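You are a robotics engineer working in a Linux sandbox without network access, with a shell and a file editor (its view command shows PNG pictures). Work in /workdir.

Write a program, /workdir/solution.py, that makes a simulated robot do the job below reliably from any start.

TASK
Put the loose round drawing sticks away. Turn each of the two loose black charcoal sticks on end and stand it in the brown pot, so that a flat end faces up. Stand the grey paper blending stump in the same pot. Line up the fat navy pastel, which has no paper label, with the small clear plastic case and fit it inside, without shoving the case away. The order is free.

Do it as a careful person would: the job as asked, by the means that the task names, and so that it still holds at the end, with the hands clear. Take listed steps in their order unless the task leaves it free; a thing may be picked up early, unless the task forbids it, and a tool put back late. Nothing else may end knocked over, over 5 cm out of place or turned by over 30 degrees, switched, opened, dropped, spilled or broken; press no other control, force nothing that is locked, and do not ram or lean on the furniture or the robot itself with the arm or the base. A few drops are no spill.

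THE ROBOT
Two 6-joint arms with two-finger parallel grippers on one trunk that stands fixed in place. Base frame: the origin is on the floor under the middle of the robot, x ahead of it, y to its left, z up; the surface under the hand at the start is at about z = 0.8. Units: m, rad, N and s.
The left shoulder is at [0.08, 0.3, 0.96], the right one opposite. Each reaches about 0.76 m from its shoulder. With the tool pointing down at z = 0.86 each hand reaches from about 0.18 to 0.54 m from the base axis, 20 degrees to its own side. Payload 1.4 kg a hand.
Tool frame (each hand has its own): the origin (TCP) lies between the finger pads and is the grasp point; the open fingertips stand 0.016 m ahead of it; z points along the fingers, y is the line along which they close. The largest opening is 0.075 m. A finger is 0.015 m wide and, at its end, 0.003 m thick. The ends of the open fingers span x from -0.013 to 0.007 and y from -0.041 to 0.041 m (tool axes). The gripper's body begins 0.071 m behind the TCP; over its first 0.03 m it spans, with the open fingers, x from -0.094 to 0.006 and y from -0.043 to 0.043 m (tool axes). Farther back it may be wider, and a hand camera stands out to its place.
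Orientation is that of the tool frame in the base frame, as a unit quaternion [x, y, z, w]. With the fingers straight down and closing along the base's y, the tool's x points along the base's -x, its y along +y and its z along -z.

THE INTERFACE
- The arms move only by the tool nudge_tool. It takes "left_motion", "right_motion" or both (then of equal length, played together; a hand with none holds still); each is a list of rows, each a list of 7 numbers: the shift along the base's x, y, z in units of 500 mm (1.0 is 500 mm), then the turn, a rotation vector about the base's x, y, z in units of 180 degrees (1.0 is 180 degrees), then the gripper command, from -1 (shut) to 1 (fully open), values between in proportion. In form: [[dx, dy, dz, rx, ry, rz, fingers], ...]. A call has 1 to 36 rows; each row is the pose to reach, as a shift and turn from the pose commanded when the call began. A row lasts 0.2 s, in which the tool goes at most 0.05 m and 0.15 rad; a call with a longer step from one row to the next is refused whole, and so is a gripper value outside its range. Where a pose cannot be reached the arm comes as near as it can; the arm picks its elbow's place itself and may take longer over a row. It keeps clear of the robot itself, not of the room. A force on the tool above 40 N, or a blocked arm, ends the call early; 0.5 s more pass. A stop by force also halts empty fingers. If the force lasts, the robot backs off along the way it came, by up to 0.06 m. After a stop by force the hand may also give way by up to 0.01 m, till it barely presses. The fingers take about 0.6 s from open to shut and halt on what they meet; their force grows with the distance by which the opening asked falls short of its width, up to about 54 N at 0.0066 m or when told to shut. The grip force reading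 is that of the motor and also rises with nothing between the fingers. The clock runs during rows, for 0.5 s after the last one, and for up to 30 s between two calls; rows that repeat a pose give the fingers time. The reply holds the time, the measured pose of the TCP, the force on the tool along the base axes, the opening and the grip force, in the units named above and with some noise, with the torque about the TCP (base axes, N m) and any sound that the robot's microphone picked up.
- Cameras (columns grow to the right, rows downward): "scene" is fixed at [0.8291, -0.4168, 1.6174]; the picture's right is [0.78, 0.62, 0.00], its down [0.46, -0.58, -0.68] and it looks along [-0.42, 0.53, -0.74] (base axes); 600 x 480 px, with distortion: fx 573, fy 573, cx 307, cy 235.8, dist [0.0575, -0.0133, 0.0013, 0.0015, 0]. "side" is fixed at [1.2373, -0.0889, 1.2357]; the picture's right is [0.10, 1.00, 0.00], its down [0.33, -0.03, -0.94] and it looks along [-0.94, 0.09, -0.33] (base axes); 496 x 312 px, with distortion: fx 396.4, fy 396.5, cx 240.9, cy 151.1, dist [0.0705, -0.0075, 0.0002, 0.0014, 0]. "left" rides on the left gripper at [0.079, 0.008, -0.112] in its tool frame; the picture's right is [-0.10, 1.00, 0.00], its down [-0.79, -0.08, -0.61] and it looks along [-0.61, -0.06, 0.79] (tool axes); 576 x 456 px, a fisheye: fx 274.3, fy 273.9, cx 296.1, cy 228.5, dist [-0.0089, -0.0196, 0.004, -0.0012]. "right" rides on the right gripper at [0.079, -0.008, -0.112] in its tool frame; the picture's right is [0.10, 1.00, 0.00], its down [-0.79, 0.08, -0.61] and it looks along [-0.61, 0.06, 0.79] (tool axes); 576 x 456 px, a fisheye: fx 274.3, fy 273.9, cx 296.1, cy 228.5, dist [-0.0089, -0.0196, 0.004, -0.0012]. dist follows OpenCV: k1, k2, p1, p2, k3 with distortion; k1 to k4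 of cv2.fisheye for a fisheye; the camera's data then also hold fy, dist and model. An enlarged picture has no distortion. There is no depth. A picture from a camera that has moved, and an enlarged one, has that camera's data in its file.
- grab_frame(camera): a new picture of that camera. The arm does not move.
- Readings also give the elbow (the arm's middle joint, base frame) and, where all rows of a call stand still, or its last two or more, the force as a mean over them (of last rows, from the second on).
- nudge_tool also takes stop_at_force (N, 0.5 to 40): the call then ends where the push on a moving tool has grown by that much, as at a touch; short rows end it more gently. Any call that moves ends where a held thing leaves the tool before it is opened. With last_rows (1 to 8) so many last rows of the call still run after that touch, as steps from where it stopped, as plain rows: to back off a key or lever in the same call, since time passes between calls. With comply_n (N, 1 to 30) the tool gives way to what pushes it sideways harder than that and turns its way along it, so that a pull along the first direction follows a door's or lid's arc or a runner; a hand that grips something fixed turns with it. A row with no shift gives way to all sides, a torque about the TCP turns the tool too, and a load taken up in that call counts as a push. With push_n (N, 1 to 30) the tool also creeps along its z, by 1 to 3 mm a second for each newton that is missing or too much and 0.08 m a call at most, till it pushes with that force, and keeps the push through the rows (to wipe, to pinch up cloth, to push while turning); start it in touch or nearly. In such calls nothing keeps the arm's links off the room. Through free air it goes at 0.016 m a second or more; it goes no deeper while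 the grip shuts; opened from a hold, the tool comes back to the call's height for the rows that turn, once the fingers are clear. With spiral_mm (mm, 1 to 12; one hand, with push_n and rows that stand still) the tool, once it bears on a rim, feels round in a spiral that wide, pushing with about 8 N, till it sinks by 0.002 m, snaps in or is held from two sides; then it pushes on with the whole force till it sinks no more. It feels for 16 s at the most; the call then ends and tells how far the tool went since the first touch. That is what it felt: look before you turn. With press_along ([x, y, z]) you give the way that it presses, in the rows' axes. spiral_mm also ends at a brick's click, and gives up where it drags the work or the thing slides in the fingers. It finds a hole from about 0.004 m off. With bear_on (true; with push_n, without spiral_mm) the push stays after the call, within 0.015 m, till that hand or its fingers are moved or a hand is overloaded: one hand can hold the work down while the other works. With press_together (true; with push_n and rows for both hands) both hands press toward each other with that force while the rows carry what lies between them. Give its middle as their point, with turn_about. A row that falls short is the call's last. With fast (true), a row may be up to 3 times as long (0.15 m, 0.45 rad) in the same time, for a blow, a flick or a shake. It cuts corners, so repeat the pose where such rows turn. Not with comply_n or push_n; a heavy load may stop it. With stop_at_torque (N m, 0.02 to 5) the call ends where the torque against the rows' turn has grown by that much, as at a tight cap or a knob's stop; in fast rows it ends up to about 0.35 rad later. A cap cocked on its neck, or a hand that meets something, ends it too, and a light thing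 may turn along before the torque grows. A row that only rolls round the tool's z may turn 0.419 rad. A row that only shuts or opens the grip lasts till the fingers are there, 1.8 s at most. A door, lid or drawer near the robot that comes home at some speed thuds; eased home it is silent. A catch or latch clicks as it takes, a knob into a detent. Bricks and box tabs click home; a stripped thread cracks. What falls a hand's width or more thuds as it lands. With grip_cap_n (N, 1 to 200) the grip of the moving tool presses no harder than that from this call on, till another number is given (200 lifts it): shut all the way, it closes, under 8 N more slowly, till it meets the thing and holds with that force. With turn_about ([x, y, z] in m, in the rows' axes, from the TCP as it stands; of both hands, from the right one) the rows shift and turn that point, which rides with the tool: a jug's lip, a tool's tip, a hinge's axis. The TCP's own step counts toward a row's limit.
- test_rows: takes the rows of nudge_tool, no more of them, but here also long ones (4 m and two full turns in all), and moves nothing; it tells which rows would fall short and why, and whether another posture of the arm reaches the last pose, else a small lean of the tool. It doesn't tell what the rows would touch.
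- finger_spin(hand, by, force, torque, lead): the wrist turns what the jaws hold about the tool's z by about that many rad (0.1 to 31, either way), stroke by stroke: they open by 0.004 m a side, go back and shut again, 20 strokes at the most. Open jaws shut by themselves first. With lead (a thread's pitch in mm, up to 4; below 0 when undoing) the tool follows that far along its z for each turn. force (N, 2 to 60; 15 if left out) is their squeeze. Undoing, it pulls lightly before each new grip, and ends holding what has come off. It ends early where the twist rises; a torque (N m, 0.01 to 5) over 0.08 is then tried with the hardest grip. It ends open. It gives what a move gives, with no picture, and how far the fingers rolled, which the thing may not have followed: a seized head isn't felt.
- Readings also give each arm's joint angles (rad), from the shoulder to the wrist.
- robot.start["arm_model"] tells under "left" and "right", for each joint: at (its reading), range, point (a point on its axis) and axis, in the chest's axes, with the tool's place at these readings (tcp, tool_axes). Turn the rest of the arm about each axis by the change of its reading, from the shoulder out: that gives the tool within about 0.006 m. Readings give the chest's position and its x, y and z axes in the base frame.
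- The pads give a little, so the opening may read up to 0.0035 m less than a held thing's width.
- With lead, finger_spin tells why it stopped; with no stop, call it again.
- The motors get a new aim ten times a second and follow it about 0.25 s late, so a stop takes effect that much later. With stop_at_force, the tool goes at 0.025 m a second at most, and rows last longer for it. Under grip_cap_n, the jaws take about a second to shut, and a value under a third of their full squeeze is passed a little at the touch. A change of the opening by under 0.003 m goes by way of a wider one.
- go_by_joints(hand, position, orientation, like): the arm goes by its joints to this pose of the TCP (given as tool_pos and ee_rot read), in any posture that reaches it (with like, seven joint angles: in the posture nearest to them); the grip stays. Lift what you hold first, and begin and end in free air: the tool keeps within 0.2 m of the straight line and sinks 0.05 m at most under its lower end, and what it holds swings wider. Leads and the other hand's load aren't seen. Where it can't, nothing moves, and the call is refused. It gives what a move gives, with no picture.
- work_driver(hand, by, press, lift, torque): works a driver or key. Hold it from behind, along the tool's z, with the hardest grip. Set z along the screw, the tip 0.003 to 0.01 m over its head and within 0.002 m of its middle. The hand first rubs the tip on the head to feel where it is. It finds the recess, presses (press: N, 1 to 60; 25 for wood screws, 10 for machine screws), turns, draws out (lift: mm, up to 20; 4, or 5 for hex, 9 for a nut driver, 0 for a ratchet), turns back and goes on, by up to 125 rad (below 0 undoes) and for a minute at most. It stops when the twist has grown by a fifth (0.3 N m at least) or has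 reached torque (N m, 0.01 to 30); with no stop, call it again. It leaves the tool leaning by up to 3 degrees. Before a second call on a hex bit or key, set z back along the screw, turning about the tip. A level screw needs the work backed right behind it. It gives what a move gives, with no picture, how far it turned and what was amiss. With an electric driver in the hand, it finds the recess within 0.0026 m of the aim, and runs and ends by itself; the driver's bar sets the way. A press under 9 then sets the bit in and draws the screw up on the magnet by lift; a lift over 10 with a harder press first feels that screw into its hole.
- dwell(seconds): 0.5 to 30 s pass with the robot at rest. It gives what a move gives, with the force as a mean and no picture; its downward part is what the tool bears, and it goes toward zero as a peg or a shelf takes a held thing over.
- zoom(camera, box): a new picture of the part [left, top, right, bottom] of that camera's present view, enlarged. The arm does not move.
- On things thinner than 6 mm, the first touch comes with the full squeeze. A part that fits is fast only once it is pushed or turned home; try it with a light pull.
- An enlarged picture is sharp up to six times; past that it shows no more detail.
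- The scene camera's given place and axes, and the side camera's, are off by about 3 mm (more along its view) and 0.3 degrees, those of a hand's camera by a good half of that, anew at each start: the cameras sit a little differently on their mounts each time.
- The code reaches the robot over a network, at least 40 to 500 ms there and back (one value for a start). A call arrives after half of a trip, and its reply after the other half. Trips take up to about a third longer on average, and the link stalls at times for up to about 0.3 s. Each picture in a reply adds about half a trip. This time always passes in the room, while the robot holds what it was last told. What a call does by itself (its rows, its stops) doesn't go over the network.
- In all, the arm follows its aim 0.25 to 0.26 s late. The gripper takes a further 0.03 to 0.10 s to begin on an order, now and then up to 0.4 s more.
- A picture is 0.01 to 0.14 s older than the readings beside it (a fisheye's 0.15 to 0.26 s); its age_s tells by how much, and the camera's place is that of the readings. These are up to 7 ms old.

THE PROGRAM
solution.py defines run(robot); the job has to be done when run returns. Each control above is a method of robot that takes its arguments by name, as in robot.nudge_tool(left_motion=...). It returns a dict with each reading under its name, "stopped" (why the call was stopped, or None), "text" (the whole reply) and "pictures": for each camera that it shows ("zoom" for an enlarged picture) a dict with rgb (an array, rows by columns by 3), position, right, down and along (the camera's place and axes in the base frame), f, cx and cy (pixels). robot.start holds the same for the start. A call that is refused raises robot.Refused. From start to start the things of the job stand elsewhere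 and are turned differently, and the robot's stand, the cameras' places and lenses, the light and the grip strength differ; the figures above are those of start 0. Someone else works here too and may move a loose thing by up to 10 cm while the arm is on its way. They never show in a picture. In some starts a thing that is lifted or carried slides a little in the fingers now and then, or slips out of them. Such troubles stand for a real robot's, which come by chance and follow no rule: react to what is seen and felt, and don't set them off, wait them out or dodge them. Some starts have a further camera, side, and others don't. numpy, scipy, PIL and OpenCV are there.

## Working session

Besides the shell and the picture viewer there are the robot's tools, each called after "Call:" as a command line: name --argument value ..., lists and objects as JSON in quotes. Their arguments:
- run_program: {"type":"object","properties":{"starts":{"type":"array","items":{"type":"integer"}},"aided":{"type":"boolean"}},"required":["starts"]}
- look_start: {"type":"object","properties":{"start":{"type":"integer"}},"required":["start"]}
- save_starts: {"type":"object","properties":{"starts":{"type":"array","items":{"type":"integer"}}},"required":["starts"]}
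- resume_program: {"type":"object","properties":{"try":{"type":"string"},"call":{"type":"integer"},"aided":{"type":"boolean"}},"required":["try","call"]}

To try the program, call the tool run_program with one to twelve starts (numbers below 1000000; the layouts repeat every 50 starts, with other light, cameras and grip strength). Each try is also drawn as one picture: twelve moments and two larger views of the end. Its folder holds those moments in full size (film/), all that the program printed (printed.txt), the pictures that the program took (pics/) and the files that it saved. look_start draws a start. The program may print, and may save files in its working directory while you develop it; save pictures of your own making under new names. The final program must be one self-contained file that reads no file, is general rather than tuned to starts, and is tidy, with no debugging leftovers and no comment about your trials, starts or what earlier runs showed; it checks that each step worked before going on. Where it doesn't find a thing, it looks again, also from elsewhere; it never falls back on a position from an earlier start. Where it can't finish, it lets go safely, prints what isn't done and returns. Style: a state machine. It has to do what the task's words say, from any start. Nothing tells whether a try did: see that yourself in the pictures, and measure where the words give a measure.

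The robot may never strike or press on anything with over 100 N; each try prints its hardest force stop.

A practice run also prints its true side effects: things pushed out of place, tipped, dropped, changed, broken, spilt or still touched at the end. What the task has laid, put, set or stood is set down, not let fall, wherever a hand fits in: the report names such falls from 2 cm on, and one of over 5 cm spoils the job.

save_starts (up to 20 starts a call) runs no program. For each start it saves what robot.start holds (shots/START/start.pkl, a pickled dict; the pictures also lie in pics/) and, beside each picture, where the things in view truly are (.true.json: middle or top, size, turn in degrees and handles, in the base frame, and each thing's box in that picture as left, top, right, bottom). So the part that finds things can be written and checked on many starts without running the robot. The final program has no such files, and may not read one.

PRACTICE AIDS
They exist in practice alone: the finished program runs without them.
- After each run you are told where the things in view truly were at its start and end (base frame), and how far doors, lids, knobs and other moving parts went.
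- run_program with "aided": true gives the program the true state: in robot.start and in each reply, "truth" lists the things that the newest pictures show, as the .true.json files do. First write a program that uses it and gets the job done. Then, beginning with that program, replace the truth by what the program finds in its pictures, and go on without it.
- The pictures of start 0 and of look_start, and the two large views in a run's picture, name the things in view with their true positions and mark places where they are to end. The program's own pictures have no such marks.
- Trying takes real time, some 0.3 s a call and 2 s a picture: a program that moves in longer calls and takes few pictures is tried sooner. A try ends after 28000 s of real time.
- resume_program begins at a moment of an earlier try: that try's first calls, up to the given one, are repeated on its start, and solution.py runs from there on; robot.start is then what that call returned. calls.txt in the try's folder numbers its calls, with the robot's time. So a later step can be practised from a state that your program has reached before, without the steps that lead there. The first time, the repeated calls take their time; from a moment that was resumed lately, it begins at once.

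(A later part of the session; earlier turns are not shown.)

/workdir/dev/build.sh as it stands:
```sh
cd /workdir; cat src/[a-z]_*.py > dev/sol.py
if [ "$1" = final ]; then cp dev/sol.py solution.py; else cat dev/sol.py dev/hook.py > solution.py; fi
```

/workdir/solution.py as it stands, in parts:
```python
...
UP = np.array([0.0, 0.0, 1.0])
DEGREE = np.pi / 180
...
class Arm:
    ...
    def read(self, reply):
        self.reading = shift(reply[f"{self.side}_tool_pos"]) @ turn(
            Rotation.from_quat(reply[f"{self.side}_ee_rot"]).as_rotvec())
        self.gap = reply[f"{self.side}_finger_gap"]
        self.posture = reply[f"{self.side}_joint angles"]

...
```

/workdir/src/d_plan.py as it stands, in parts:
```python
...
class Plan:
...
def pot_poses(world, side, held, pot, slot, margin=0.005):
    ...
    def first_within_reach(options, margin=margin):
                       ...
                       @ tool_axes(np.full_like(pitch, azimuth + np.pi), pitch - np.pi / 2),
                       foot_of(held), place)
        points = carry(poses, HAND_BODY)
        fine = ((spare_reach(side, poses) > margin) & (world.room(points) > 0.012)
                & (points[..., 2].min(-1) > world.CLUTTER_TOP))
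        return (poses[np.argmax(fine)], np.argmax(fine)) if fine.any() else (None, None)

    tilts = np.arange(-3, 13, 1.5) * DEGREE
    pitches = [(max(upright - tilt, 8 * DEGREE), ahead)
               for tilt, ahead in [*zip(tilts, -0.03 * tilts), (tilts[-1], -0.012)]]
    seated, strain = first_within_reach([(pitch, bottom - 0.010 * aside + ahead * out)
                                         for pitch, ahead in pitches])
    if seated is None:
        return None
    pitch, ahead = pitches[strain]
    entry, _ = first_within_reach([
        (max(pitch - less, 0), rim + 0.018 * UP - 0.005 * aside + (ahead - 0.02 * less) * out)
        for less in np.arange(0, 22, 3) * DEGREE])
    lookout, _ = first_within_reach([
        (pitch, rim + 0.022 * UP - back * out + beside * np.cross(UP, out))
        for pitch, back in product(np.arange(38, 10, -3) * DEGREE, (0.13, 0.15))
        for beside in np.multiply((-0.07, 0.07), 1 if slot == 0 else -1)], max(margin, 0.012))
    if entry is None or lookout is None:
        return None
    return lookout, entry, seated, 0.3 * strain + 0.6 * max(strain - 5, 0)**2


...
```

```bash
cd /workdir && python3 - <<'E'
p='src/d_plan.py'; s=open(p).read()
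old=s[s.index("    pitches = [(max(upright - tilt"):s.index("    lookout, _ = first_within_reach([")]
new='''    stances = [(max(upright - tilt, 8 * DEGREE), (0.005 - back) * aside - back * out)
               for tilt, back in [*zip(tilts, 0.03 * tilts), (tilts[-1], 0.012)]]
    seated, strain = first_within_reach([(pitch, bottom + foot) for pitch, foot in stances])
    if seated is None:
        return None
    pitch, foot = stances[strain]
    entry, _ = first_within_reach([
        (max(pitch - less, 0), rim + foot + 0.018 * UP - 0.02 * less * out)
        for less in np.arange(0, 22, 3) * DEGREE])
'''
s=s.replace(old,new)
open(p,'w').write(s)
E
sh dev/build.sh && python3 -c "import ast;ast.parse(open('/workdir/solution.py').read())" && cat dev/p1.py && cat dev/hook.py | head -80
```

```text
from v1 import *
for s in range(int(sys.argv[1]),int(sys.argv[2])):
    st=pickle.load(open(f'/workdir/shots/{s}/start.pkl','rb')); v=View(st['pictures']['scene']); T=truth(s); t0=time.time()
    th=[Thing.on_table(k,p,y) for k in T for p,y in T[k]]
    w=World(v,table_edge(v),th,[])
    # the unparked grippers would count as lid
    g=level_grid((0.5,0),(0.45,0.6),0.004,0.8); m=(w.to_lid==0)
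    n,lab,stt,cen=cv2.connectedComponentsWithStats(np.uint8(m)); keep=[i for i in range(1,n) if cen[i][1]*0.004+0.05>0.52]
    w.to_lid=w.distances(np.isin(lab,keep)); w.to_clutter[g[...,0]<0.42]=0.05
    o='%2d '%s; slot=0
    for t in th[:4]:
        p=best_plan(w,t,slot); slot+=1
        if p is None: o+='| NONE '; continue
        g=p.grasp; o+='| %s%s b%3.0f r%3.0f %4.1f '%('*' if p.stopover else ' ',g.side[0],g.lean/DEGREE,g.roll/DEGREE,p.cost)
        w.swap(t)
    print(o,'%.0fs'%(time.time()-t0))


# ======================= development hook (not part of the final program)
import pickle as _pk, time as _time, traceback as _tb, sys as _sys
_CALLS=open('moves.txt','w'); _LOG=open('log.txt','w'); _EV=[]; _S={'truth':[], 't':0,'n':0,'job':None,'npic':0}
_N={CHARCOAL:'charcoal stick',STUMP:'paper blending stump',PASTEL:'fat pastel',CASE:'clear pastel case',POT:'brush water pot'}
def L(*a): print(*a,file=_LOG,flush=True)
def mm(v): return ','.join('%.0f'%(1000*x) for x in v)
def mm1(v): return ','.join('%.1f'%(1000*x) for x in v)
def _true(kind,at):
    c=[t for t in _S['truth'] if t['name']==_N[kind] and 'centre' in t]
    return min(c,key=lambda t:np.linalg.norm(np.array(t['centre'])-at),default=None)
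def _ts(kind,at):
    t=_true(kind,at)
    return '' if t is None else ' T[%s %s y%.0f t%s%s]'%(kind.name[:2],mm(t['centre']),t.get('yaw',0),t.get('tilt',t.get('tilt_deg','')),' f%.0f'%(1000*t['foot_top_z'][0]) if kind in STICKS and 'foot_top_z' in t else '')
def TH(t): return 'None' if t is None else '%s %s y%.0f s%.2f'%(t.kind.name[:2],mm(t.middle),t.yaw/DEGREE,t.score)
class _R:
    def __init__(s,r): s._r=r; s.start=r.start; s.Refused=r.Refused; _S['truth']=r.start.get('truth',[])
    def __getattr__(s,n):
        f=getattr(s._r,n)
        def g(**k):
            r=f(**k); _S['n']+=1
            if r.get('truth'): _S['truth']=r['truth']
            _S['t']=r.get('time',_S['t'])
            for p in r.get('pictures',{}).values(): p['n']=_S['n']
            if n=='nudge_tool':
                sd='left' if 'left_motion' in k else 'right'; rows=k[sd+'_motion']; p=np.array(r[sd+'_tool_pos']); q=_S.get(sd,np.array(s.start[sd+'_tool_pos'])); _S[sd]=p
                print('#%d t%.1f %s %s rows%d cmd %s got %s at %s F %s'%(_S['n'],r['time'],_sys._getframe(2).f_code.co_name+'<'+_sys._getframe(3).f_code.co_name+'<'+_sys._getframe(4).f_code.co_name,sd[0],len(rows),mm(np.array(rows[-1][:3])*0.5),mm(p-q),mm(p),np.round(r[sd+'_ft_force']).astype(int)),_held(),'|','el%.2f'%r[sd+'_joint angles'][3],' / '.join(x for x in r['text'].split('\n') if not x.startswith(('left_','right_','time','chest','truth')) and 'joints allow' not in x)[:400],file=_CALLS,flush=True)
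            if r.get('stopped'): L('   STOPPED',r['stopped']); print('STOP',_S['n'],r['stopped'][:80])
            if 'sound' in r or 'heard' in r.get('text',''): L('   SOUND',r.get('sound'),r['text'][-120:])
            return r
        return g
def _wrap(owner,name,after):
    f=getattr(owner,name)
    def g(*a,**k):
        r=f(*a,**k)
        try: after(r,*a,**k)
        except Exception: L('hook error',_tb.format_exc()[-300:])
        return r
    setattr(owner,name,g)
def _ev(tag,view,things,**k):
    _EV.append(dict(tag=tag,pic=view.picture,eye=view.eye,nan=np.packbits(np.isnan(view.colours[...,0])),things=[(t.kind.name,t.pose,t.score) for t in things if t],truth=_S['truth'],**k))
class _G:
    def __getattr__(s,n): return globals()[n]
    def __setattr__(s,n,v): globals()[n]=v
_M=_G()
def _a(r,view,exp,*a,**k):
    L('  near #%d'%view.picture['n'],TH(r),'d',mm1(r.middle-exp.middle) if r else '',_ts(exp.kind,exp.middle)); _ev('near',view,[r],exp=(exp.kind.name,exp.pose))
_wrap(_M,'near',_a)
_fh=follow_held
def follow_held(view,pose,held):
    v0=View(view.picture); v0.eye=view.eye; v0.colours=view.colours.copy()
    r=_fh(view,pose,held); w=Thing(r.kind,pose@r.pose,r.score); t=_true(r.kind,w.middle); o=''
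    if t: o=' true-in-tool '+mm((np.array(t['centre'])-origin(pose))@pose[:3,:3])+' wt%.0f'%(np.arcsin(abs(w.pose[2,0]))/DEGREE)
    L('  held #%d'%view.picture['n'],mm1(held.middle),'->',mm1(r.middle),'b%.0f->%.0f'%tuple(np.arctan2(h.pose[2,0],np.hypot(h.pose[0,0],h.pose[1,0]))/DEGREE for h in (held,r)),'s%.2f'%r.score,o,_ts(r.kind,w.middle))
    _ev('held',v0,[w],tool=pose,exp=(held.kind.name,held.pose)); return r
def _a(r,view,exp,*a,**k):
    L('  pot #%d'%view.picture['n'],TH(r),'d',mm(r.middle-exp.middle) if r else '','tilt',np.round(r.pose[:2,2]/DEGREE,1) if r else '',_ts(POT,exp.middle)); _ev('pot',view,[r],exp=(exp.kind.name,exp.pose))
_wrap(_M,'sight_pot',_a)
_wrap(_M,'has_gained',lambda r,a,b:(L('  gained',r),_EV.append(dict(tag='gain',a=np.float16(a),b=np.float16(b),r=r))))
def _held():
    j=_S['job']; o=''
    if j and j.held is not None and j.plan:
        at=carry(j.arm.pose,[j.held.middle])[0]; o=_ts(j.held.kind,at)+_ts(POT if j.held.kind in STICKS else CASE,at)
    return o
def _a(r,arm,pose,*a,**k): L('  swing' if not a or not isinstance(a[0],float) else '  settle','#%d'%_S['n'],arm.side[0],r,'to',mm(origin(pose)),'miss',mm1(arm.miss(pose)),'gap%.1f'%(1000*arm.gap))
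_wrap(Arm,'swing',_a); _wrap(Arm,'settle',_a)
_wrap(Arm,'touch_table',lambda r,arm,pose:L('  touch #%d'%_S['n'],r,'misread %.1f'%(1000*arm.misread),'miss',mm1(arm.miss(pose))))
_wrap(Arm,'lower',lambda r,arm,*a:L('  lower #%d left %.1f'%(_S['n'],1000*r),_held()))
_wrap(Arm,'wiggle',lambda r,arm,*a:L('  wiggle #%d'%_S['n'],mm(origin(arm.pose)),_held()))
def _a(r,view,exp,*a,**k):
    L('  case #%d'%view.picture['n'],TH(r),_ts(CASE,exp.middle)); _ev('case',view,[r],exp=(exp.kind.name,exp.pose))
_wrap(_M,'sight_case',_a)
_sf=Arm.set_fingers
def _set(arm,o):
    b=_held() if o else ''; _sf(arm,o); L('  fingers #%d'%_S['n'],'%.0f gap %.1f'%(1000*o,1000*arm.gap),'at',mm(origin(arm.pose)),b,'=>',_held())
Arm.set_fingers=_set
_go=Arm.go
def _g(arm,*p,**k):
    r=_go(arm,*p,**k)
```

Call:
run_program --starts '[111,129,141,142,147,145,132,126,108,125,116,146]' --aided true

```text
start 111: the program ran to its end; ended at 324 s after 158 calls; force stops 0; side effects: none; picture: runs/022_start111/film.png
truly, at the start (base frame, m): charcoal stick middle [0.52, 0.101, 0.805], turned -122.0 degrees; brush water pot middle [0.723, 0.083, 0.842], turned 93.0 degrees; charcoal stick middle [0.348, 0.167, 0.805], turned 171.0 degrees; paper blending stump middle [0.386, 0.302, 0.807], turned 120.0 degrees; fat pastel middle [0.521, -0.01, 0.811], turned -140.0 degrees; clear case top [0.395, -0.138, 0.804], turned 59.0 degrees; clear pastel case middle [0.395, -0.138, 0.813], turned 59.0 degrees; square pastel middle [0.61, -0.404, 0.815], turned -90.0 degrees; green working pastel middle [0.644, 0.277, 0.812], turned -7.0 degrees; blue working pastel middle [0.644, 0.349, 0.812], turned -7.0 degrees; square pastel middle [0.63, -0.404, 0.815], turned -89.0 degrees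; pastel dish middle [0.65, 0.33, 0.807], turned -94.0 degrees; yellow working pastel middle [0.656, 0.313, 0.812], turned -1.0 degrees; square pastel middle [0.61, -0.451, 0.815], turned -90.0 degrees; square pastel middle [0.65, -0.403, 0.815], turned -90.0 degrees; red working pastel middle [0.656, 0.385, 0.812], turned -1.0 degrees
truly, at the end (base frame, m): charcoal stick middle [0.736, 0.069, 0.862], turned -1.0 degrees; brush water pot middle [0.723, 0.083, 0.842], turned 93.0 degrees; charcoal stick middle [0.732, 0.104, 0.865], turned -143.0 degrees; paper blending stump middle [0.74, 0.093, 0.871], turned -154.0 degrees; fat pastel middle [0.396, -0.14, 0.815], turned -120.0 degrees; clear case top [0.394, -0.141, 0.804], turned 60.0 degrees; clear pastel case middle [0.394, -0.141, 0.813], turned 60.0 degrees; square pastel middle [0.61, -0.451, 0.815], turned -90.0 degrees; square pastel middle [0.61, -0.498, 0.815], turned -89.0 degrees; square pastel middle [0.61, -0.404, 0.815], turned -90.0 degrees; square pastel middle [0.61, -0.544, 0.815], turned -90.0 degrees; square pastel middle [0.61, -0.592, 0.815], turned -90.0 degrees; square pastel middle [0.63, -0.45, 0.815], turned -90.0 degrees; square pastel middle [0.63, -0.498, 0.814], turned -90.0 degrees; square pastel middle [0.63, -0.404, 0.815], turned -89.0 degrees; square pastel middle [0.63, -0.545, 0.814], turned -90.0 degrees
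Everything is put away.
ap gr st ap gr st ap gr st ap gr al in t=319

start 129: the program ran to its end; ended at 765 s after 340 calls; force stops 0; side effects: none; picture: runs/022_start129/film.png
truly, at the start (base frame, m): charcoal stick middle [0.551, 0.088, 0.805], turned 98.0 degrees; brush water pot middle [0.764, 0.001, 0.842], turned 32.0 degrees; charcoal stick middle [0.473, 0.17, 0.805], turned 116.0 degrees; paper blending stump middle [0.41, 0.11, 0.807], turned -90.0 degrees; fat pastel middle [0.359, 0.047, 0.811], turned -168.0 degrees; clear case top [0.527, -0.122, 0.804], turned -57.0 degrees; clear pastel case middle [0.527, -0.122, 0.813], turned -57.0 degrees; blue working pastel middle [0.644, 0.299, 0.812], turned -7.0 degrees; pastel dish middle [0.65, 0.28, 0.807], turned -94.0 degrees; green working pastel middle [0.644, 0.227, 0.812], turned -7.0 degrees; red working pastel middle [0.656, 0.335, 0.812], turned -1.0 degrees; yellow working pastel middle [0.656, 0.263, 0.812], turned -1.0 degrees; square pastel middle [0.61, -0.454, 0.815], turned -90.0 degrees; square pastel middle [0.63, -0.454, 0.815], turned -89.0 degrees; square pastel middle [0.61, -0.501, 0.815], turned -90.0 degrees; square pastel middle [0.65, -0.453, 0.815], turned -90.0 degrees
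truly, at the end (base frame, m): charcoal stick middle [0.777, 0.021, 0.865], turned 60.0 degrees; brush water pot middle [0.764, 0.001, 0.842], turned 32.0 degrees; charcoal stick middle [0.763, -0.02, 0.864], turned 96.0 degrees; paper blending stump middle [0.771, 0.095, 0.807], turned 151.0 degrees; fat pastel middle [0.523, -0.122, 0.815], turned 124.0 degrees; clear case top [0.525, -0.123, 0.804], turned -57.0 degrees; square pastel middle [0.61, -0.454, 0.815], turned -90.0 degrees; square pastel middle [0.61, -0.501, 0.815], turned -90.0 degrees; square pastel middle [0.61, -0.548, 0.815], turned -89.0 degrees; square pastel middle [0.63, -0.454, 0.815], turned -89.0 degrees; square pastel middle [0.61, -0.594, 0.815], turned -90.0 degrees; square pastel middle [0.63, -0.5, 0.815], turned -90.0 degrees; square pastel middle [0.63, -0.548, 0.814], turned -90.0 degrees; square pastel middle [0.65, -0.453, 0.815], turned -90.0 degrees; square pastel middle [0.65, -0.5, 0.815], turned -90.0 degrees
STOP 85 stopped in row 18 (left hand): the held thing left the tool; the commanded pose 
STOP 180 stopped in row 25 (left hand): the held thing left the tool; the commanded pose 
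Not done: a blending stump is not seen to stand in the pot
ap gr st ap gr st ap gr st la ap gr al in al in ap ap gr st la ap ap ap ap ap ap ap ap ap ap ap t=765

start 141: the program ran to its end; ended at 352 s after 154 calls; force stops 0; side effects: none; picture: runs/022_start141/film.png
truly, at the start (base frame, m): charcoal stick middle [0.486, 0.092, 0.805], turned -22.0 degrees; brush water pot middle [0.587, -0.055, 0.842], turned 178.0 degrees; charcoal stick middle [0.404, 0.044, 0.805], turned 91.0 degrees; paper blending stump middle [0.326, 0.201, 0.807], turned -33.0 degrees; fat pastel middle [0.321, -0.017, 0.811], turned -47.0 degrees; clear case top [0.348, -0.206, 0.804], turned 14.0 degrees; clear pastel case middle [0.348, -0.206, 0.813], turned 14.0 degrees; blue working pastel middle [0.594, 0.299, 0.812], turned -7.0 degrees; pastel dish middle [0.6, 0.28, 0.807], turned -94.0 degrees; green working pastel middle [0.594, 0.227, 0.812], turned -7.0 degrees; red working pastel middle [0.606, 0.335, 0.812], turned -1.0 degrees; yellow working pastel middle [0.606, 0.263, 0.812], turned -1.0 degrees; square pastel middle [0.56, -0.454, 0.815], turned -90.0 degrees; square pastel middle [0.58, -0.454, 0.815], turned -89.0 degrees; square pastel middle [0.6, -0.453, 0.815], turned -90.0 degrees; square pastel middle [0.56, -0.501, 0.815], turned -90.0 degrees
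truly, at the end (base frame, m): charcoal stick middle [0.607, -0.065, 0.865], turned 152.0 degrees; brush water pot middle [0.587, -0.055, 0.842], turned 178.0 degrees; charcoal stick middle [0.611, -0.047, 0.866], turned -129.0 degrees; paper blending stump middle [0.599, -0.075, 0.874], turned -36.0 degrees; fat pastel middle [0.349, -0.205, 0.815], turned -167.0 degrees; clear case top [0.347, -0.206, 0.804], turned 14.0 degrees; clear pastel case middle [0.347, -0.206, 0.813], turned 14.0 degrees; square pastel middle [0.56, -0.454, 0.815], turned -90.0 degrees; square pastel middle [0.56, -0.501, 0.815], turned -90.0 degrees; square pastel middle [0.56, -0.548, 0.815], turned -89.0 degrees; square pastel middle [0.58, -0.454, 0.815], turned -89.0 degrees; square pastel middle [0.58, -0.5, 0.815], turned -90.0 degrees; square pastel middle [0.56, -0.594, 0.815], turned -90.0 degrees; square pastel middle [0.58, -0.548, 0.814], turned -90.0 degrees; square pastel middle [0.6, -0.453, 0.815], turned -90.0 degrees; square pastel middle [0.6, -0.5, 0.815], turned -90.0 degrees
Everything is put away.
ap gr st ap gr st ap gr st ap gr al in t=342

start 142: the program ran to its end; ended at 277 s after 131 calls; force stops 0; side effects: none; picture: runs/022_start142/film.png
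truly, at the start (base frame, m): charcoal stick middle [0.462, 0.021, 0.805], turned 18.0 degrees; brush water pot middle [0.678, 0.072, 0.842], turned 130.0 degrees; charcoal stick middle [0.44, 0.127, 0.805], turned 129.0 degrees; paper blending stump middle [0.305, -0.029, 0.807], turned 171.0 degrees; fat pastel middle [0.438, -0.194, 0.811], turned 34.0 degrees; clear case top [0.47, -0.061, 0.804], turned 176.0 degrees; blue working pastel middle [0.594, 0.249, 0.812], turned -7.0 degrees; red working pastel middle [0.606, 0.285, 0.812], turned -1.0 degrees; pastel dish middle [0.6, 0.23, 0.807], turned -94.0 degrees; yellow working pastel middle [0.606, 0.213, 0.812], turned -1.0 degrees; green working pastel middle [0.594, 0.177, 0.812], turned -7.0 degrees; clear pastel case middle [0.47, -0.061, 0.813], turned 176.0 degrees; square pastel middle [0.56, -0.504, 0.815], turned -90.0 degrees; sanguine pastel pencil middle [0.64, 0.42, 0.804], turned -2.0 degrees; square pastel middle [0.58, -0.504, 0.815], turned -89.0 degrees; square pastel middle [0.6, -0.503, 0.815], turned -90.0 degrees
truly, at the end (base frame, m): charcoal stick middle [0.686, 0.091, 0.863], turned -72.0 degrees; brush water pot middle [0.678, 0.072, 0.842], turned 130.0 degrees; charcoal stick middle [0.697, 0.076, 0.863], turned -142.0 degrees; paper blending stump middle [0.671, 0.094, 0.874], turned -80.0 degrees; fat pastel middle [0.47, -0.061, 0.815], turned 177.0 degrees; clear case top [0.47, -0.061, 0.804], turned 177.0 degrees; square pastel middle [0.56, -0.504, 0.815], turned -90.0 degrees; square pastel middle [0.56, -0.551, 0.815], turned -90.0 degrees; square pastel middle [0.58, -0.504, 0.815], turned -89.0 degrees; square pastel middle [0.56, -0.598, 0.815], turned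 -89.0 degrees; square pastel middle [0.58, -0.55, 0.815], turned -90.0 degrees; square pastel middle [0.6, -0.503, 0.815], turned -90.0 degrees; square pastel middle [0.58, -0.598, 0.814], turned -90.0 degrees; square pastel middle [0.56, -0.644, 0.815], turned -90.0 degrees; square pastel middle [0.6, -0.55, 0.815], turned -90.0 degrees; square pastel middle [0.62, -0.503, 0.815], turned -90.0 degrees
Everything is put away.
ap gr st ap gr st ap gr st ap gr al in t=272

start 147: the program ran to its end; ended at 355 s after 161 calls; force stops 0; side effects: none; picture: runs/022_start147/film.png
truly, at the start (base frame, m): charcoal stick middle [0.5, 0.11, 0.805], turned -90.0 degrees; brush water pot middle [0.61, 0.011, 0.842], turned -125.0 degrees; charcoal stick middle [0.445, -0.01, 0.805], turned 163.0 degrees; paper blending stump middle [0.349, -0.003, 0.807], turned 78.0 degrees; fat pastel middle [0.284, 0.064, 0.811], turned -161.0 degrees; clear case top [0.357, -0.152, 0.804], turned -74.0 degrees; clear pastel case middle [0.357, -0.152, 0.813], turned -74.0 degrees; blue working pastel middle [0.594, 0.299, 0.812], turned -7.0 degrees; pastel dish middle [0.6, 0.28, 0.807], turned -94.0 degrees; green working pastel middle [0.594, 0.227, 0.812], turned -7.0 degrees; red working pastel middle [0.606, 0.335, 0.812], turned -1.0 degrees; yellow working pastel middle [0.606, 0.263, 0.812], turned -1.0 degrees; square pastel middle [0.56, -0.454, 0.815], turned -90.0 degrees; square pastel middle [0.58, -0.454, 0.815], turned -89.0 degrees; square pastel middle [0.6, -0.453, 0.815], turned -90.0 degrees; square pastel middle [0.56, -0.501, 0.815], turned -90.0 degrees
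truly, at the end (base frame, m): charcoal stick middle [0.619, 0.019, 0.859], turned -163.0 degrees; brush water pot middle [0.61, 0.011, 0.842], turned -125.0 degrees; charcoal stick middle [0.6, -0.007, 0.864], turned -140.0 degrees; paper blending stump middle [0.631, 0.001, 0.874], turned -48.0 degrees; fat pastel middle [0.354, -0.148, 0.815], turned 107.0 degrees; clear case top [0.356, -0.152, 0.804], turned -74.0 degrees; square pastel middle [0.56, -0.454, 0.815], turned -90.0 degrees; square pastel middle [0.56, -0.501, 0.815], turned -90.0 degrees; clear pastel case middle [0.356, -0.152, 0.813], turned -74.0 degrees; square pastel middle [0.56, -0.548, 0.815], turned -89.0 degrees; square pastel middle [0.58, -0.454, 0.815], turned -89.0 degrees; square pastel middle [0.58, -0.5, 0.815], turned -90.0 degrees; square pastel middle [0.56, -0.594, 0.815], turned -90.0 degrees; square pastel middle [0.58, -0.548, 0.814], turned -90.0 degrees; square pastel middle [0.6, -0.453, 0.815], turned -90.0 degrees; square pastel middle [0.56, -0.642, 0.815], turned -90.0 degrees
STOP 90 stopped in row 8 (left hand): the held thing left the tool; the commanded pose i
Everything is put away.
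ap gr st ap gr st ap gr st la ap gr st ap gr al in t=349

start 145: the program ran to its end; ended at 376 s after 174 calls; force stops 0; side effects: none; picture: runs/022_start145/film.png
truly, at the start (base frame, m): charcoal stick middle [0.549, 0.071, 0.805], turned 94.0 degrees; brush water pot middle [0.796, 0.073, 0.842], turned 143.0 degrees; charcoal stick middle [0.498, 0.24, 0.805], turned -87.0 degrees; paper blending stump middle [0.456, 0.077, 0.807], turned 117.0 degrees; fat pastel middle [0.396, -0.177, 0.811], turned 137.0 degrees; clear case top [0.551, -0.026, 0.804], turned 4.0 degrees; blue working pastel middle [0.644, 0.299, 0.812], turned -7.0 degrees; green working pastel middle [0.644, 0.227, 0.812], turned -7.0 degrees; pastel dish middle [0.65, 0.28, 0.807], turned -94.0 degrees; red working pastel middle [0.656, 0.335, 0.812], turned -1.0 degrees; yellow working pastel middle [0.656, 0.263, 0.812], turned -1.0 degrees; square pastel middle [0.61, -0.454, 0.815], turned -90.0 degrees; square pastel middle [0.63, -0.454, 0.815], turned -89.0 degrees; square pastel middle [0.61, -0.501, 0.815], turned -90.0 degrees; square pastel middle [0.65, -0.453, 0.815], turned -90.0 degrees; square pastel middle [0.63, -0.5, 0.815], turned -90.0 degrees
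truly, at the end (base frame, m): charcoal stick middle [0.78, 0.059, 0.864], turned -140.0 degrees; brush water pot middle [0.796, 0.073, 0.842], turned 143.0 degrees; charcoal stick middle [0.788, 0.097, 0.866], turned -87.0 degrees; paper blending stump middle [0.776, 0.075, 0.871], turned 14.0 degrees; fat pastel middle [0.552, -0.027, 0.815], turned -177.0 degrees; clear case top [0.551, -0.027, 0.804], turned 4.0 degrees; square pastel middle [0.61, -0.454, 0.815], turned -90.0 degrees; square pastel middle [0.61, -0.501, 0.815], turned -90.0 degrees; square pastel middle [0.61, -0.548, 0.815], turned -89.0 degrees; square pastel middle [0.63, -0.454, 0.815], turned -89.0 degrees; square pastel middle [0.63, -0.5, 0.815], turned -90.0 degrees; square pastel middle [0.63, -0.548, 0.814], turned -90.0 degrees; square pastel middle [0.63, -0.595, 0.814], turned -90.0 degrees
Everything is put away.
ap gr st ap gr st ap gr la ap gr st ap gr al in t=371

start 132: the program ran to its end; ended at 284 s after 141 calls; force stops 0; side effects: none; picture: runs/022_start132/film.png
truly, at the start (base frame, m): charcoal stick middle [0.553, 0.098, 0.805], turned -92.0 degrees; brush water pot middle [0.676, 0.07, 0.842], turned 28.0 degrees; charcoal stick middle [0.387, 0.109, 0.805], turned -49.0 degrees; paper blending stump middle [0.373, 0.205, 0.807], turned 11.0 degrees; fat pastel middle [0.403, -0.154, 0.811], turned 76.0 degrees; clear case top [0.395, -0.052, 0.804], turned 138.0 degrees; blue working pastel middle [0.644, 0.299, 0.812], turned -7.0 degrees; clear pastel case middle [0.395, -0.052, 0.813], turned 138.0 degrees; pastel dish middle [0.65, 0.28, 0.807], turned -94.0 degrees; green working pastel middle [0.644, 0.227, 0.812],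 turned -7.0 degrees; red working pastel middle [0.656, 0.335, 0.812], turned -1.0 degrees; yellow working pastel middle [0.656, 0.263, 0.812], turned -1.0 degrees; square pastel middle [0.61, -0.501, 0.815], turned -90.0 degrees; square pastel middle [0.63, -0.5, 0.815], turned -90.0 degrees; square pastel middle [0.65, -0.5, 0.815], turned -90.0 degrees; square pastel middle [0.61, -0.548, 0.815], turned -89.0 degrees
truly, at the end (base frame, m): charcoal stick middle [0.671, 0.048, 0.865], turned 81.0 degrees; brush water pot middle [0.676, 0.07, 0.842], turned 28.0 degrees; charcoal stick middle [0.693, 0.084, 0.864], turned -3.0 degrees; paper blending stump middle [0.656, 0.07, 0.871], turned -173.0 degrees; fat pastel middle [0.398, -0.052, 0.815], turned 139.0 degrees; clear case top [0.396, -0.051, 0.804], turned 138.0 degrees; square pastel middle [0.61, -0.454, 0.815], turned -90.0 degrees; square pastel middle [0.61, -0.501, 0.815], turned -90.0 degrees; square pastel middle [0.61, -0.548, 0.815], turned -89.0 degrees; square pastel middle [0.63, -0.454, 0.815], turned -89.0 degrees; square pastel middle [0.61, -0.594, 0.815], turned -90.0 degrees; square pastel middle [0.63, -0.5, 0.815], turned -90.0 degrees; square pastel middle [0.63, -0.548, 0.814], turned -90.0 degrees; square pastel middle [0.61, -0.642, 0.815], turned -90.0 degrees; square pastel middle [0.63, -0.595, 0.814], turned -90.0 degrees; square pastel middle [0.65, -0.453, 0.815], turned -90.0 degrees
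Everything is put away.
ap gr st ap gr st ap gr al in ap gr st t=278

start 126: the program ran to its end; ended at 355 s after 155 calls; force stops 0; side effects: none; picture: runs/022_start126/film.png
truly, at the start (base frame, m): charcoal stick middle [0.533, 0.008, 0.805], turned -81.0 degrees; brush water pot middle [0.75, 0.029, 0.842], turned 102.0 degrees; charcoal stick middle [0.513, 0.194, 0.805], turned 57.0 degrees; paper blending stump middle [0.345, 0.221, 0.807], turned -131.0 degrees; fat pastel middle [0.398, -0.12, 0.811], turned 88.0 degrees; clear case top [0.485, -0.173, 0.804], turned -160.0 degrees; clear pastel case middle [0.485, -0.173, 0.813], turned -160.0 degrees; blue working pastel middle [0.644, 0.299, 0.812], turned -7.0 degrees; green working pastel middle [0.644, 0.227, 0.812], turned -7.0 degrees; pastel dish middle [0.65, 0.28, 0.807], turned -94.0 degrees; red working pastel middle [0.656, 0.335, 0.812], turned -1.0 degrees; yellow working pastel middle [0.656, 0.263, 0.812], turned -1.0 degrees; square pastel middle [0.61, -0.454, 0.815], turned -90.0 degrees; square pastel middle [0.63, -0.454, 0.815], turned -89.0 degrees; square pastel middle [0.61, -0.501, 0.815], turned -90.0 degrees; square pastel middle [0.65, -0.453, 0.815], turned -90.0 degrees
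truly, at the end (base frame, m): charcoal stick middle [0.74, 0.008, 0.865], turned -99.0 degrees; brush water pot middle [0.75, 0.029, 0.842], turned 102.0 degrees; charcoal stick middle [0.737, 0.042, 0.861], turned 5.0 degrees; paper blending stump middle [0.728, 0.029, 0.873], turned 3.0 degrees; fat pastel middle [0.484, -0.172, 0.815], turned 20.0 degrees; clear case top [0.485, -0.173, 0.804], turned -160.0 degrees; square pastel middle [0.61, -0.454, 0.815], turned -90.0 degrees; square pastel middle [0.61, -0.501, 0.815], turned -90.0 degrees; square pastel middle [0.61, -0.548, 0.815], turned -89.0 degrees; clear pastel case middle [0.485, -0.173, 0.813], turned -160.0 degrees; square pastel middle [0.61, -0.594, 0.815], turned -90.0 degrees; square pastel middle [0.63, -0.454, 0.815], turned -89.0 degrees; square pastel middle [0.63, -0.5, 0.815], turned -90.0 degrees; square pastel middle [0.63, -0.548, 0.814], turned -90.0 degrees; square pastel middle [0.61, -0.642, 0.815], turned -90.0 degrees
Everything is put away.
ap gr st ap gr st re st ap gr st ap gr al in t=350

start 108: the program ran to its end; ended at 300 s after 170 calls; force stops 0; side effects: none; picture: runs/022_start108/film.png
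truly, at the start (base frame, m): charcoal stick middle [0.547, 0.033, 0.805], turned -62.0 degrees; brush water pot middle [0.721, -0.009, 0.842], turned -155.0 degrees; charcoal stick middle [0.457, 0.11, 0.805], turned -97.0 degrees; paper blending stump middle [0.366, 0.225, 0.807], turned -149.0 degrees; fat pastel middle [0.385, 0.004, 0.811], turned -135.0 degrees; clear case top [0.359, -0.105, 0.804], turned -154.0 degrees; clear pastel case middle [0.359, -0.105, 0.813], turned -154.0 degrees; blue working pastel middle [0.644, 0.299, 0.812], turned -7.0 degrees; green working pastel middle [0.644, 0.227, 0.812], turned -7.0 degrees; pastel dish middle [0.65, 0.28, 0.807], turned -94.0 degrees; yellow working pastel middle [0.656, 0.263, 0.812], turned -1.0 degrees; red working pastel middle [0.656, 0.335, 0.812], turned -1.0 degrees; square pastel middle [0.61, -0.501, 0.815], turned -90.0 degrees; square pastel middle [0.63, -0.5, 0.815], turned -90.0 degrees; square pastel middle [0.65, -0.5, 0.815], turned -90.0 degrees; square pastel middle [0.61, -0.548, 0.815], turned -89.0 degrees
truly, at the end (base frame, m): charcoal stick middle [0.723, -0.002, 0.866], turned -33.0 degrees; brush water pot middle [0.721, -0.009, 0.842], turned -155.0 degrees; charcoal stick middle [0.742, 0.003, 0.866], turned -132.0 degrees; paper blending stump middle [0.726, -0.031, 0.873], turned 103.0 degrees; fat pastel middle [0.36, -0.104, 0.815], turned -152.0 degrees; clear case top [0.359, -0.105, 0.804], turned -154.0 degrees; clear pastel case middle [0.359, -0.105, 0.813], turned -154.0 degrees; square pastel middle [0.61, -0.454, 0.815], turned -90.0 degrees; square pastel middle [0.61, -0.501, 0.815], turned -90.0 degrees; square pastel middle [0.61, -0.548, 0.815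], turned -89.0 degrees; square pastel middle [0.63, -0.454, 0.815], turned -89.0 degrees; square pastel middle [0.63, -0.5, 0.815], turned -90.0 degrees; square pastel middle [0.61, -0.594, 0.815], turned -90.0 degrees; square pastel middle [0.63, -0.548, 0.814], turned -90.0 degrees; square pastel middle [0.65, -0.453, 0.815], turned -90.0 degrees; square pastel middle [0.65, -0.5, 0.815], turned -90.0 degrees
STOP 60 stopped in row 8 (left hand): the held thing left the tool; the commanded pose i
Everything is put away.
ap gr st ap gr la ap gr st ap gr al in ap gr st t=295

start 125: the program ran to its end; ended at 389 s after 195 calls; force stops 0; side effects: none; picture: runs/022_start125/film.png
truly, at the start (base frame, m): charcoal stick middle [0.46, 0.134, 0.805], turned -61.0 degrees; brush water pot middle [0.766, 0.075, 0.842], turned -133.0 degrees; charcoal stick middle [0.433, -0.012, 0.805], turned -132.0 degrees; paper blending stump middle [0.355, -0.019, 0.807], turned 91.0 degrees; fat pastel middle [0.3, -0.069, 0.811], turned 169.0 degrees; clear case top [0.401, -0.23, 0.804], turned 88.0 degrees; clear pastel case middle [0.401, -0.23, 0.813], turned 88.0 degrees; blue working pastel middle [0.594, 0.299, 0.812], turned -7.0 degrees; pastel dish middle [0.6, 0.28, 0.807], turned -94.0 degrees; green working pastel middle [0.594, 0.227, 0.812], turned -7.0 degrees; red working pastel middle [0.606, 0.335, 0.812], turned -1.0 degrees; yellow working pastel middle [0.606, 0.263, 0.812], turned -1.0 degrees; square pastel middle [0.56, -0.454, 0.815], turned -90.0 degrees; square pastel middle [0.58, -0.454, 0.815], turned -89.0 degrees; square pastel middle [0.6, -0.453, 0.815], turned -90.0 degrees; square pastel middle [0.56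, -0.501, 0.815], turned -90.0 degrees
truly, at the end (base frame, m): charcoal stick middle [0.784, 0.064, 0.864], turned -26.0 degrees; brush water pot middle [0.766, 0.075, 0.842], turned -133.0 degrees; charcoal stick middle [0.784, 0.083, 0.863], turned 172.0 degrees; paper blending stump middle [0.762, 0.079, 0.876], turned 56.0 degrees; fat pastel middle [0.397, -0.233, 0.815], turned 88.0 degrees; clear case top [0.398, -0.229, 0.804], turned 89.0 degrees; clear pastel case middle [0.398, -0.229, 0.813], turned 89.0 degrees; square pastel middle [0.56, -0.454, 0.815], turned -90.0 degrees; square pastel middle [0.56, -0.501, 0.815], turned -90.0 degrees; square pastel middle [0.56, -0.548, 0.815], turned -89.0 degrees; square pastel middle [0.58, -0.454, 0.815], turned -89.0 degrees; square pastel middle [0.56, -0.594, 0.815], turned -90.0 degrees; square pastel middle [0.58, -0.5, 0.815], turned -90.0 degrees; square pastel middle [0.58, -0.548, 0.814], turned -90.0 degrees; square pastel middle [0.56, -0.642, 0.815], turned -90.0 degrees; square pastel middle [0.58, -0.595, 0.814], turned -90.0 degrees
STOP 156 stopped in row 8 (left hand): the held thing left the tool; the commanded pose i
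Everything is put away.
ap gr st ap gr la ap gr st ap gr al in ap gr la ap gr la ap gr st t=385

start 116: the program ran to its end; ended at 315 s after 148 calls; force stops 0; side effects: none; picture: runs/022_start116/film.png
truly, at the start (base frame, m): charcoal stick middle [0.509, 0.027, 0.805], turned -89.0 degrees; brush water pot middle [0.767, 0.029, 0.842], turned 178.0 degrees; charcoal stick middle [0.472, 0.169, 0.805], turned -117.0 degrees; paper blending stump middle [0.353, 0.116, 0.807], turned -158.0 degrees; fat pastel middle [0.397, -0.013, 0.811], turned 71.0 degrees; clear case top [0.428, -0.22, 0.804], turned -41.0 degrees; clear pastel case middle [0.428, -0.22, 0.813], turned -41.0 degrees; blue working pastel middle [0.644, 0.299, 0.812], turned -7.0 degrees; green working pastel middle [0.644, 0.227, 0.812], turned -7.0 degrees; pastel dish middle [0.65, 0.28, 0.807], turned -94.0 degrees; yellow working pastel middle [0.656, 0.263, 0.812], turned -1.0 degrees; red working pastel middle [0.656, 0.335, 0.812], turned -1.0 degrees; square pastel middle [0.61, -0.454, 0.815], turned -90.0 degrees; square pastel middle [0.63, -0.454, 0.815], turned -89.0 degrees; square pastel middle [0.61, -0.501, 0.815], turned -90.0 degrees; square pastel middle [0.65, -0.453, 0.815], turned -90.0 degrees
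truly, at the end (base frame, m): charcoal stick middle [0.744, 0.041, 0.866], turned -31.0 degrees; brush water pot middle [0.767, 0.029, 0.842], turned 178.0 degrees; charcoal stick middle [0.75, 0.022, 0.863], turned 10.0 degrees; paper blending stump middle [0.78, 0.024, 0.866], turned 141.0 degrees; fat pastel middle [0.427, -0.219, 0.815], turned 143.0 degrees; clear case top [0.427, -0.22, 0.804], turned -39.0 degrees; clear pastel case middle [0.427, -0.22, 0.813], turned -39.0 degrees; square pastel middle [0.61, -0.454, 0.815], turned -90.0 degrees; square pastel middle [0.61, -0.501, 0.815], turned -90.0 degrees; square pastel middle [0.61, -0.548, 0.815], turned -89.0 degrees; square pastel middle [0.63, -0.454, 0.815], turned -89.0 degrees; square pastel middle [0.61, -0.594, 0.815], turned -90.0 degrees; square pastel middle [0.63, -0.5, 0.815], turned -90.0 degrees; square pastel middle [0.63, -0.548, 0.814], turned -90.0 degrees; square pastel middle [0.61, -0.642, 0.815], turned -90.0 degrees; square pastel middle [0.65, -0.453, 0.815], turned -90.0 degrees
Everything is put away.
ap gr st ap gr st ap gr st ap gr al in t=309

start 146: the program ran to its end; ended at 252 s after 129 calls; force stops 0; side effects: none; picture: runs/022_start146/film.png
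truly, at the start (base frame, m): charcoal stick middle [0.55, 0.06, 0.805], turned -90.0 degrees; brush water pot middle [0.684, 0.066, 0.842], turned 119.0 degrees; charcoal stick middle [0.472, 0.048, 0.805], turned 51.0 degrees; paper blending stump middle [0.351, 0.097, 0.807], turned -80.0 degrees; fat pastel middle [0.383, -0.229, 0.811], turned 68.0 degrees; clear case top [0.487, -0.151, 0.804], turned 114.0 degrees; clear pastel case middle [0.487, -0.151, 0.813], turned 114.0 degrees; blue working pastel middle [0.644, 0.249, 0.812], turned -7.0 degrees; red working pastel middle [0.656, 0.285, 0.812], turned -1.0 degrees; pastel dish middle [0.65, 0.23, 0.807], turned -94.0 degrees; yellow working pastel middle [0.656, 0.213, 0.812], turned -1.0 degrees; green working pastel middle [0.644, 0.177, 0.812], turned -7.0 degrees; square pastel middle [0.61, -0.504, 0.815], turned -90.0 degrees; square pastel middle [0.63, -0.504, 0.815], turned -89.0 degrees; sanguine pastel pencil middle [0.69, 0.42, 0.804], turned -2.0 degrees; square pastel middle [0.65, -0.503, 0.815], turned -90.0 degrees
truly, at the end (base frame, m): charcoal stick middle [0.685, 0.043, 0.865], turned 98.0 degrees; brush water pot middle [0.684, 0.066, 0.842], turned 119.0 degrees; charcoal stick middle [0.694, 0.088, 0.865], turned -95.0 degrees; paper blending stump middle [0.703, 0.066, 0.871], turned -4.0 degrees; fat pastel middle [0.486, -0.15, 0.815], turned 115.0 degrees; clear case top [0.486, -0.151, 0.804], turned 115.0 degrees; square pastel middle [0.61, -0.504, 0.815], turned -90.0 degrees; square pastel middle [0.61, -0.551, 0.815], turned -90.0 degrees; square pastel middle [0.63, -0.504, 0.815], turned -89.0 degrees; square pastel middle [0.61, -0.598, 0.815], turned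 -89.0 degrees; clear pastel case middle [0.486, -0.151, 0.813], turned 115.0 degrees
Everything is put away.
ap gr st ap gr st ap gr st ap gr al in t=248
```

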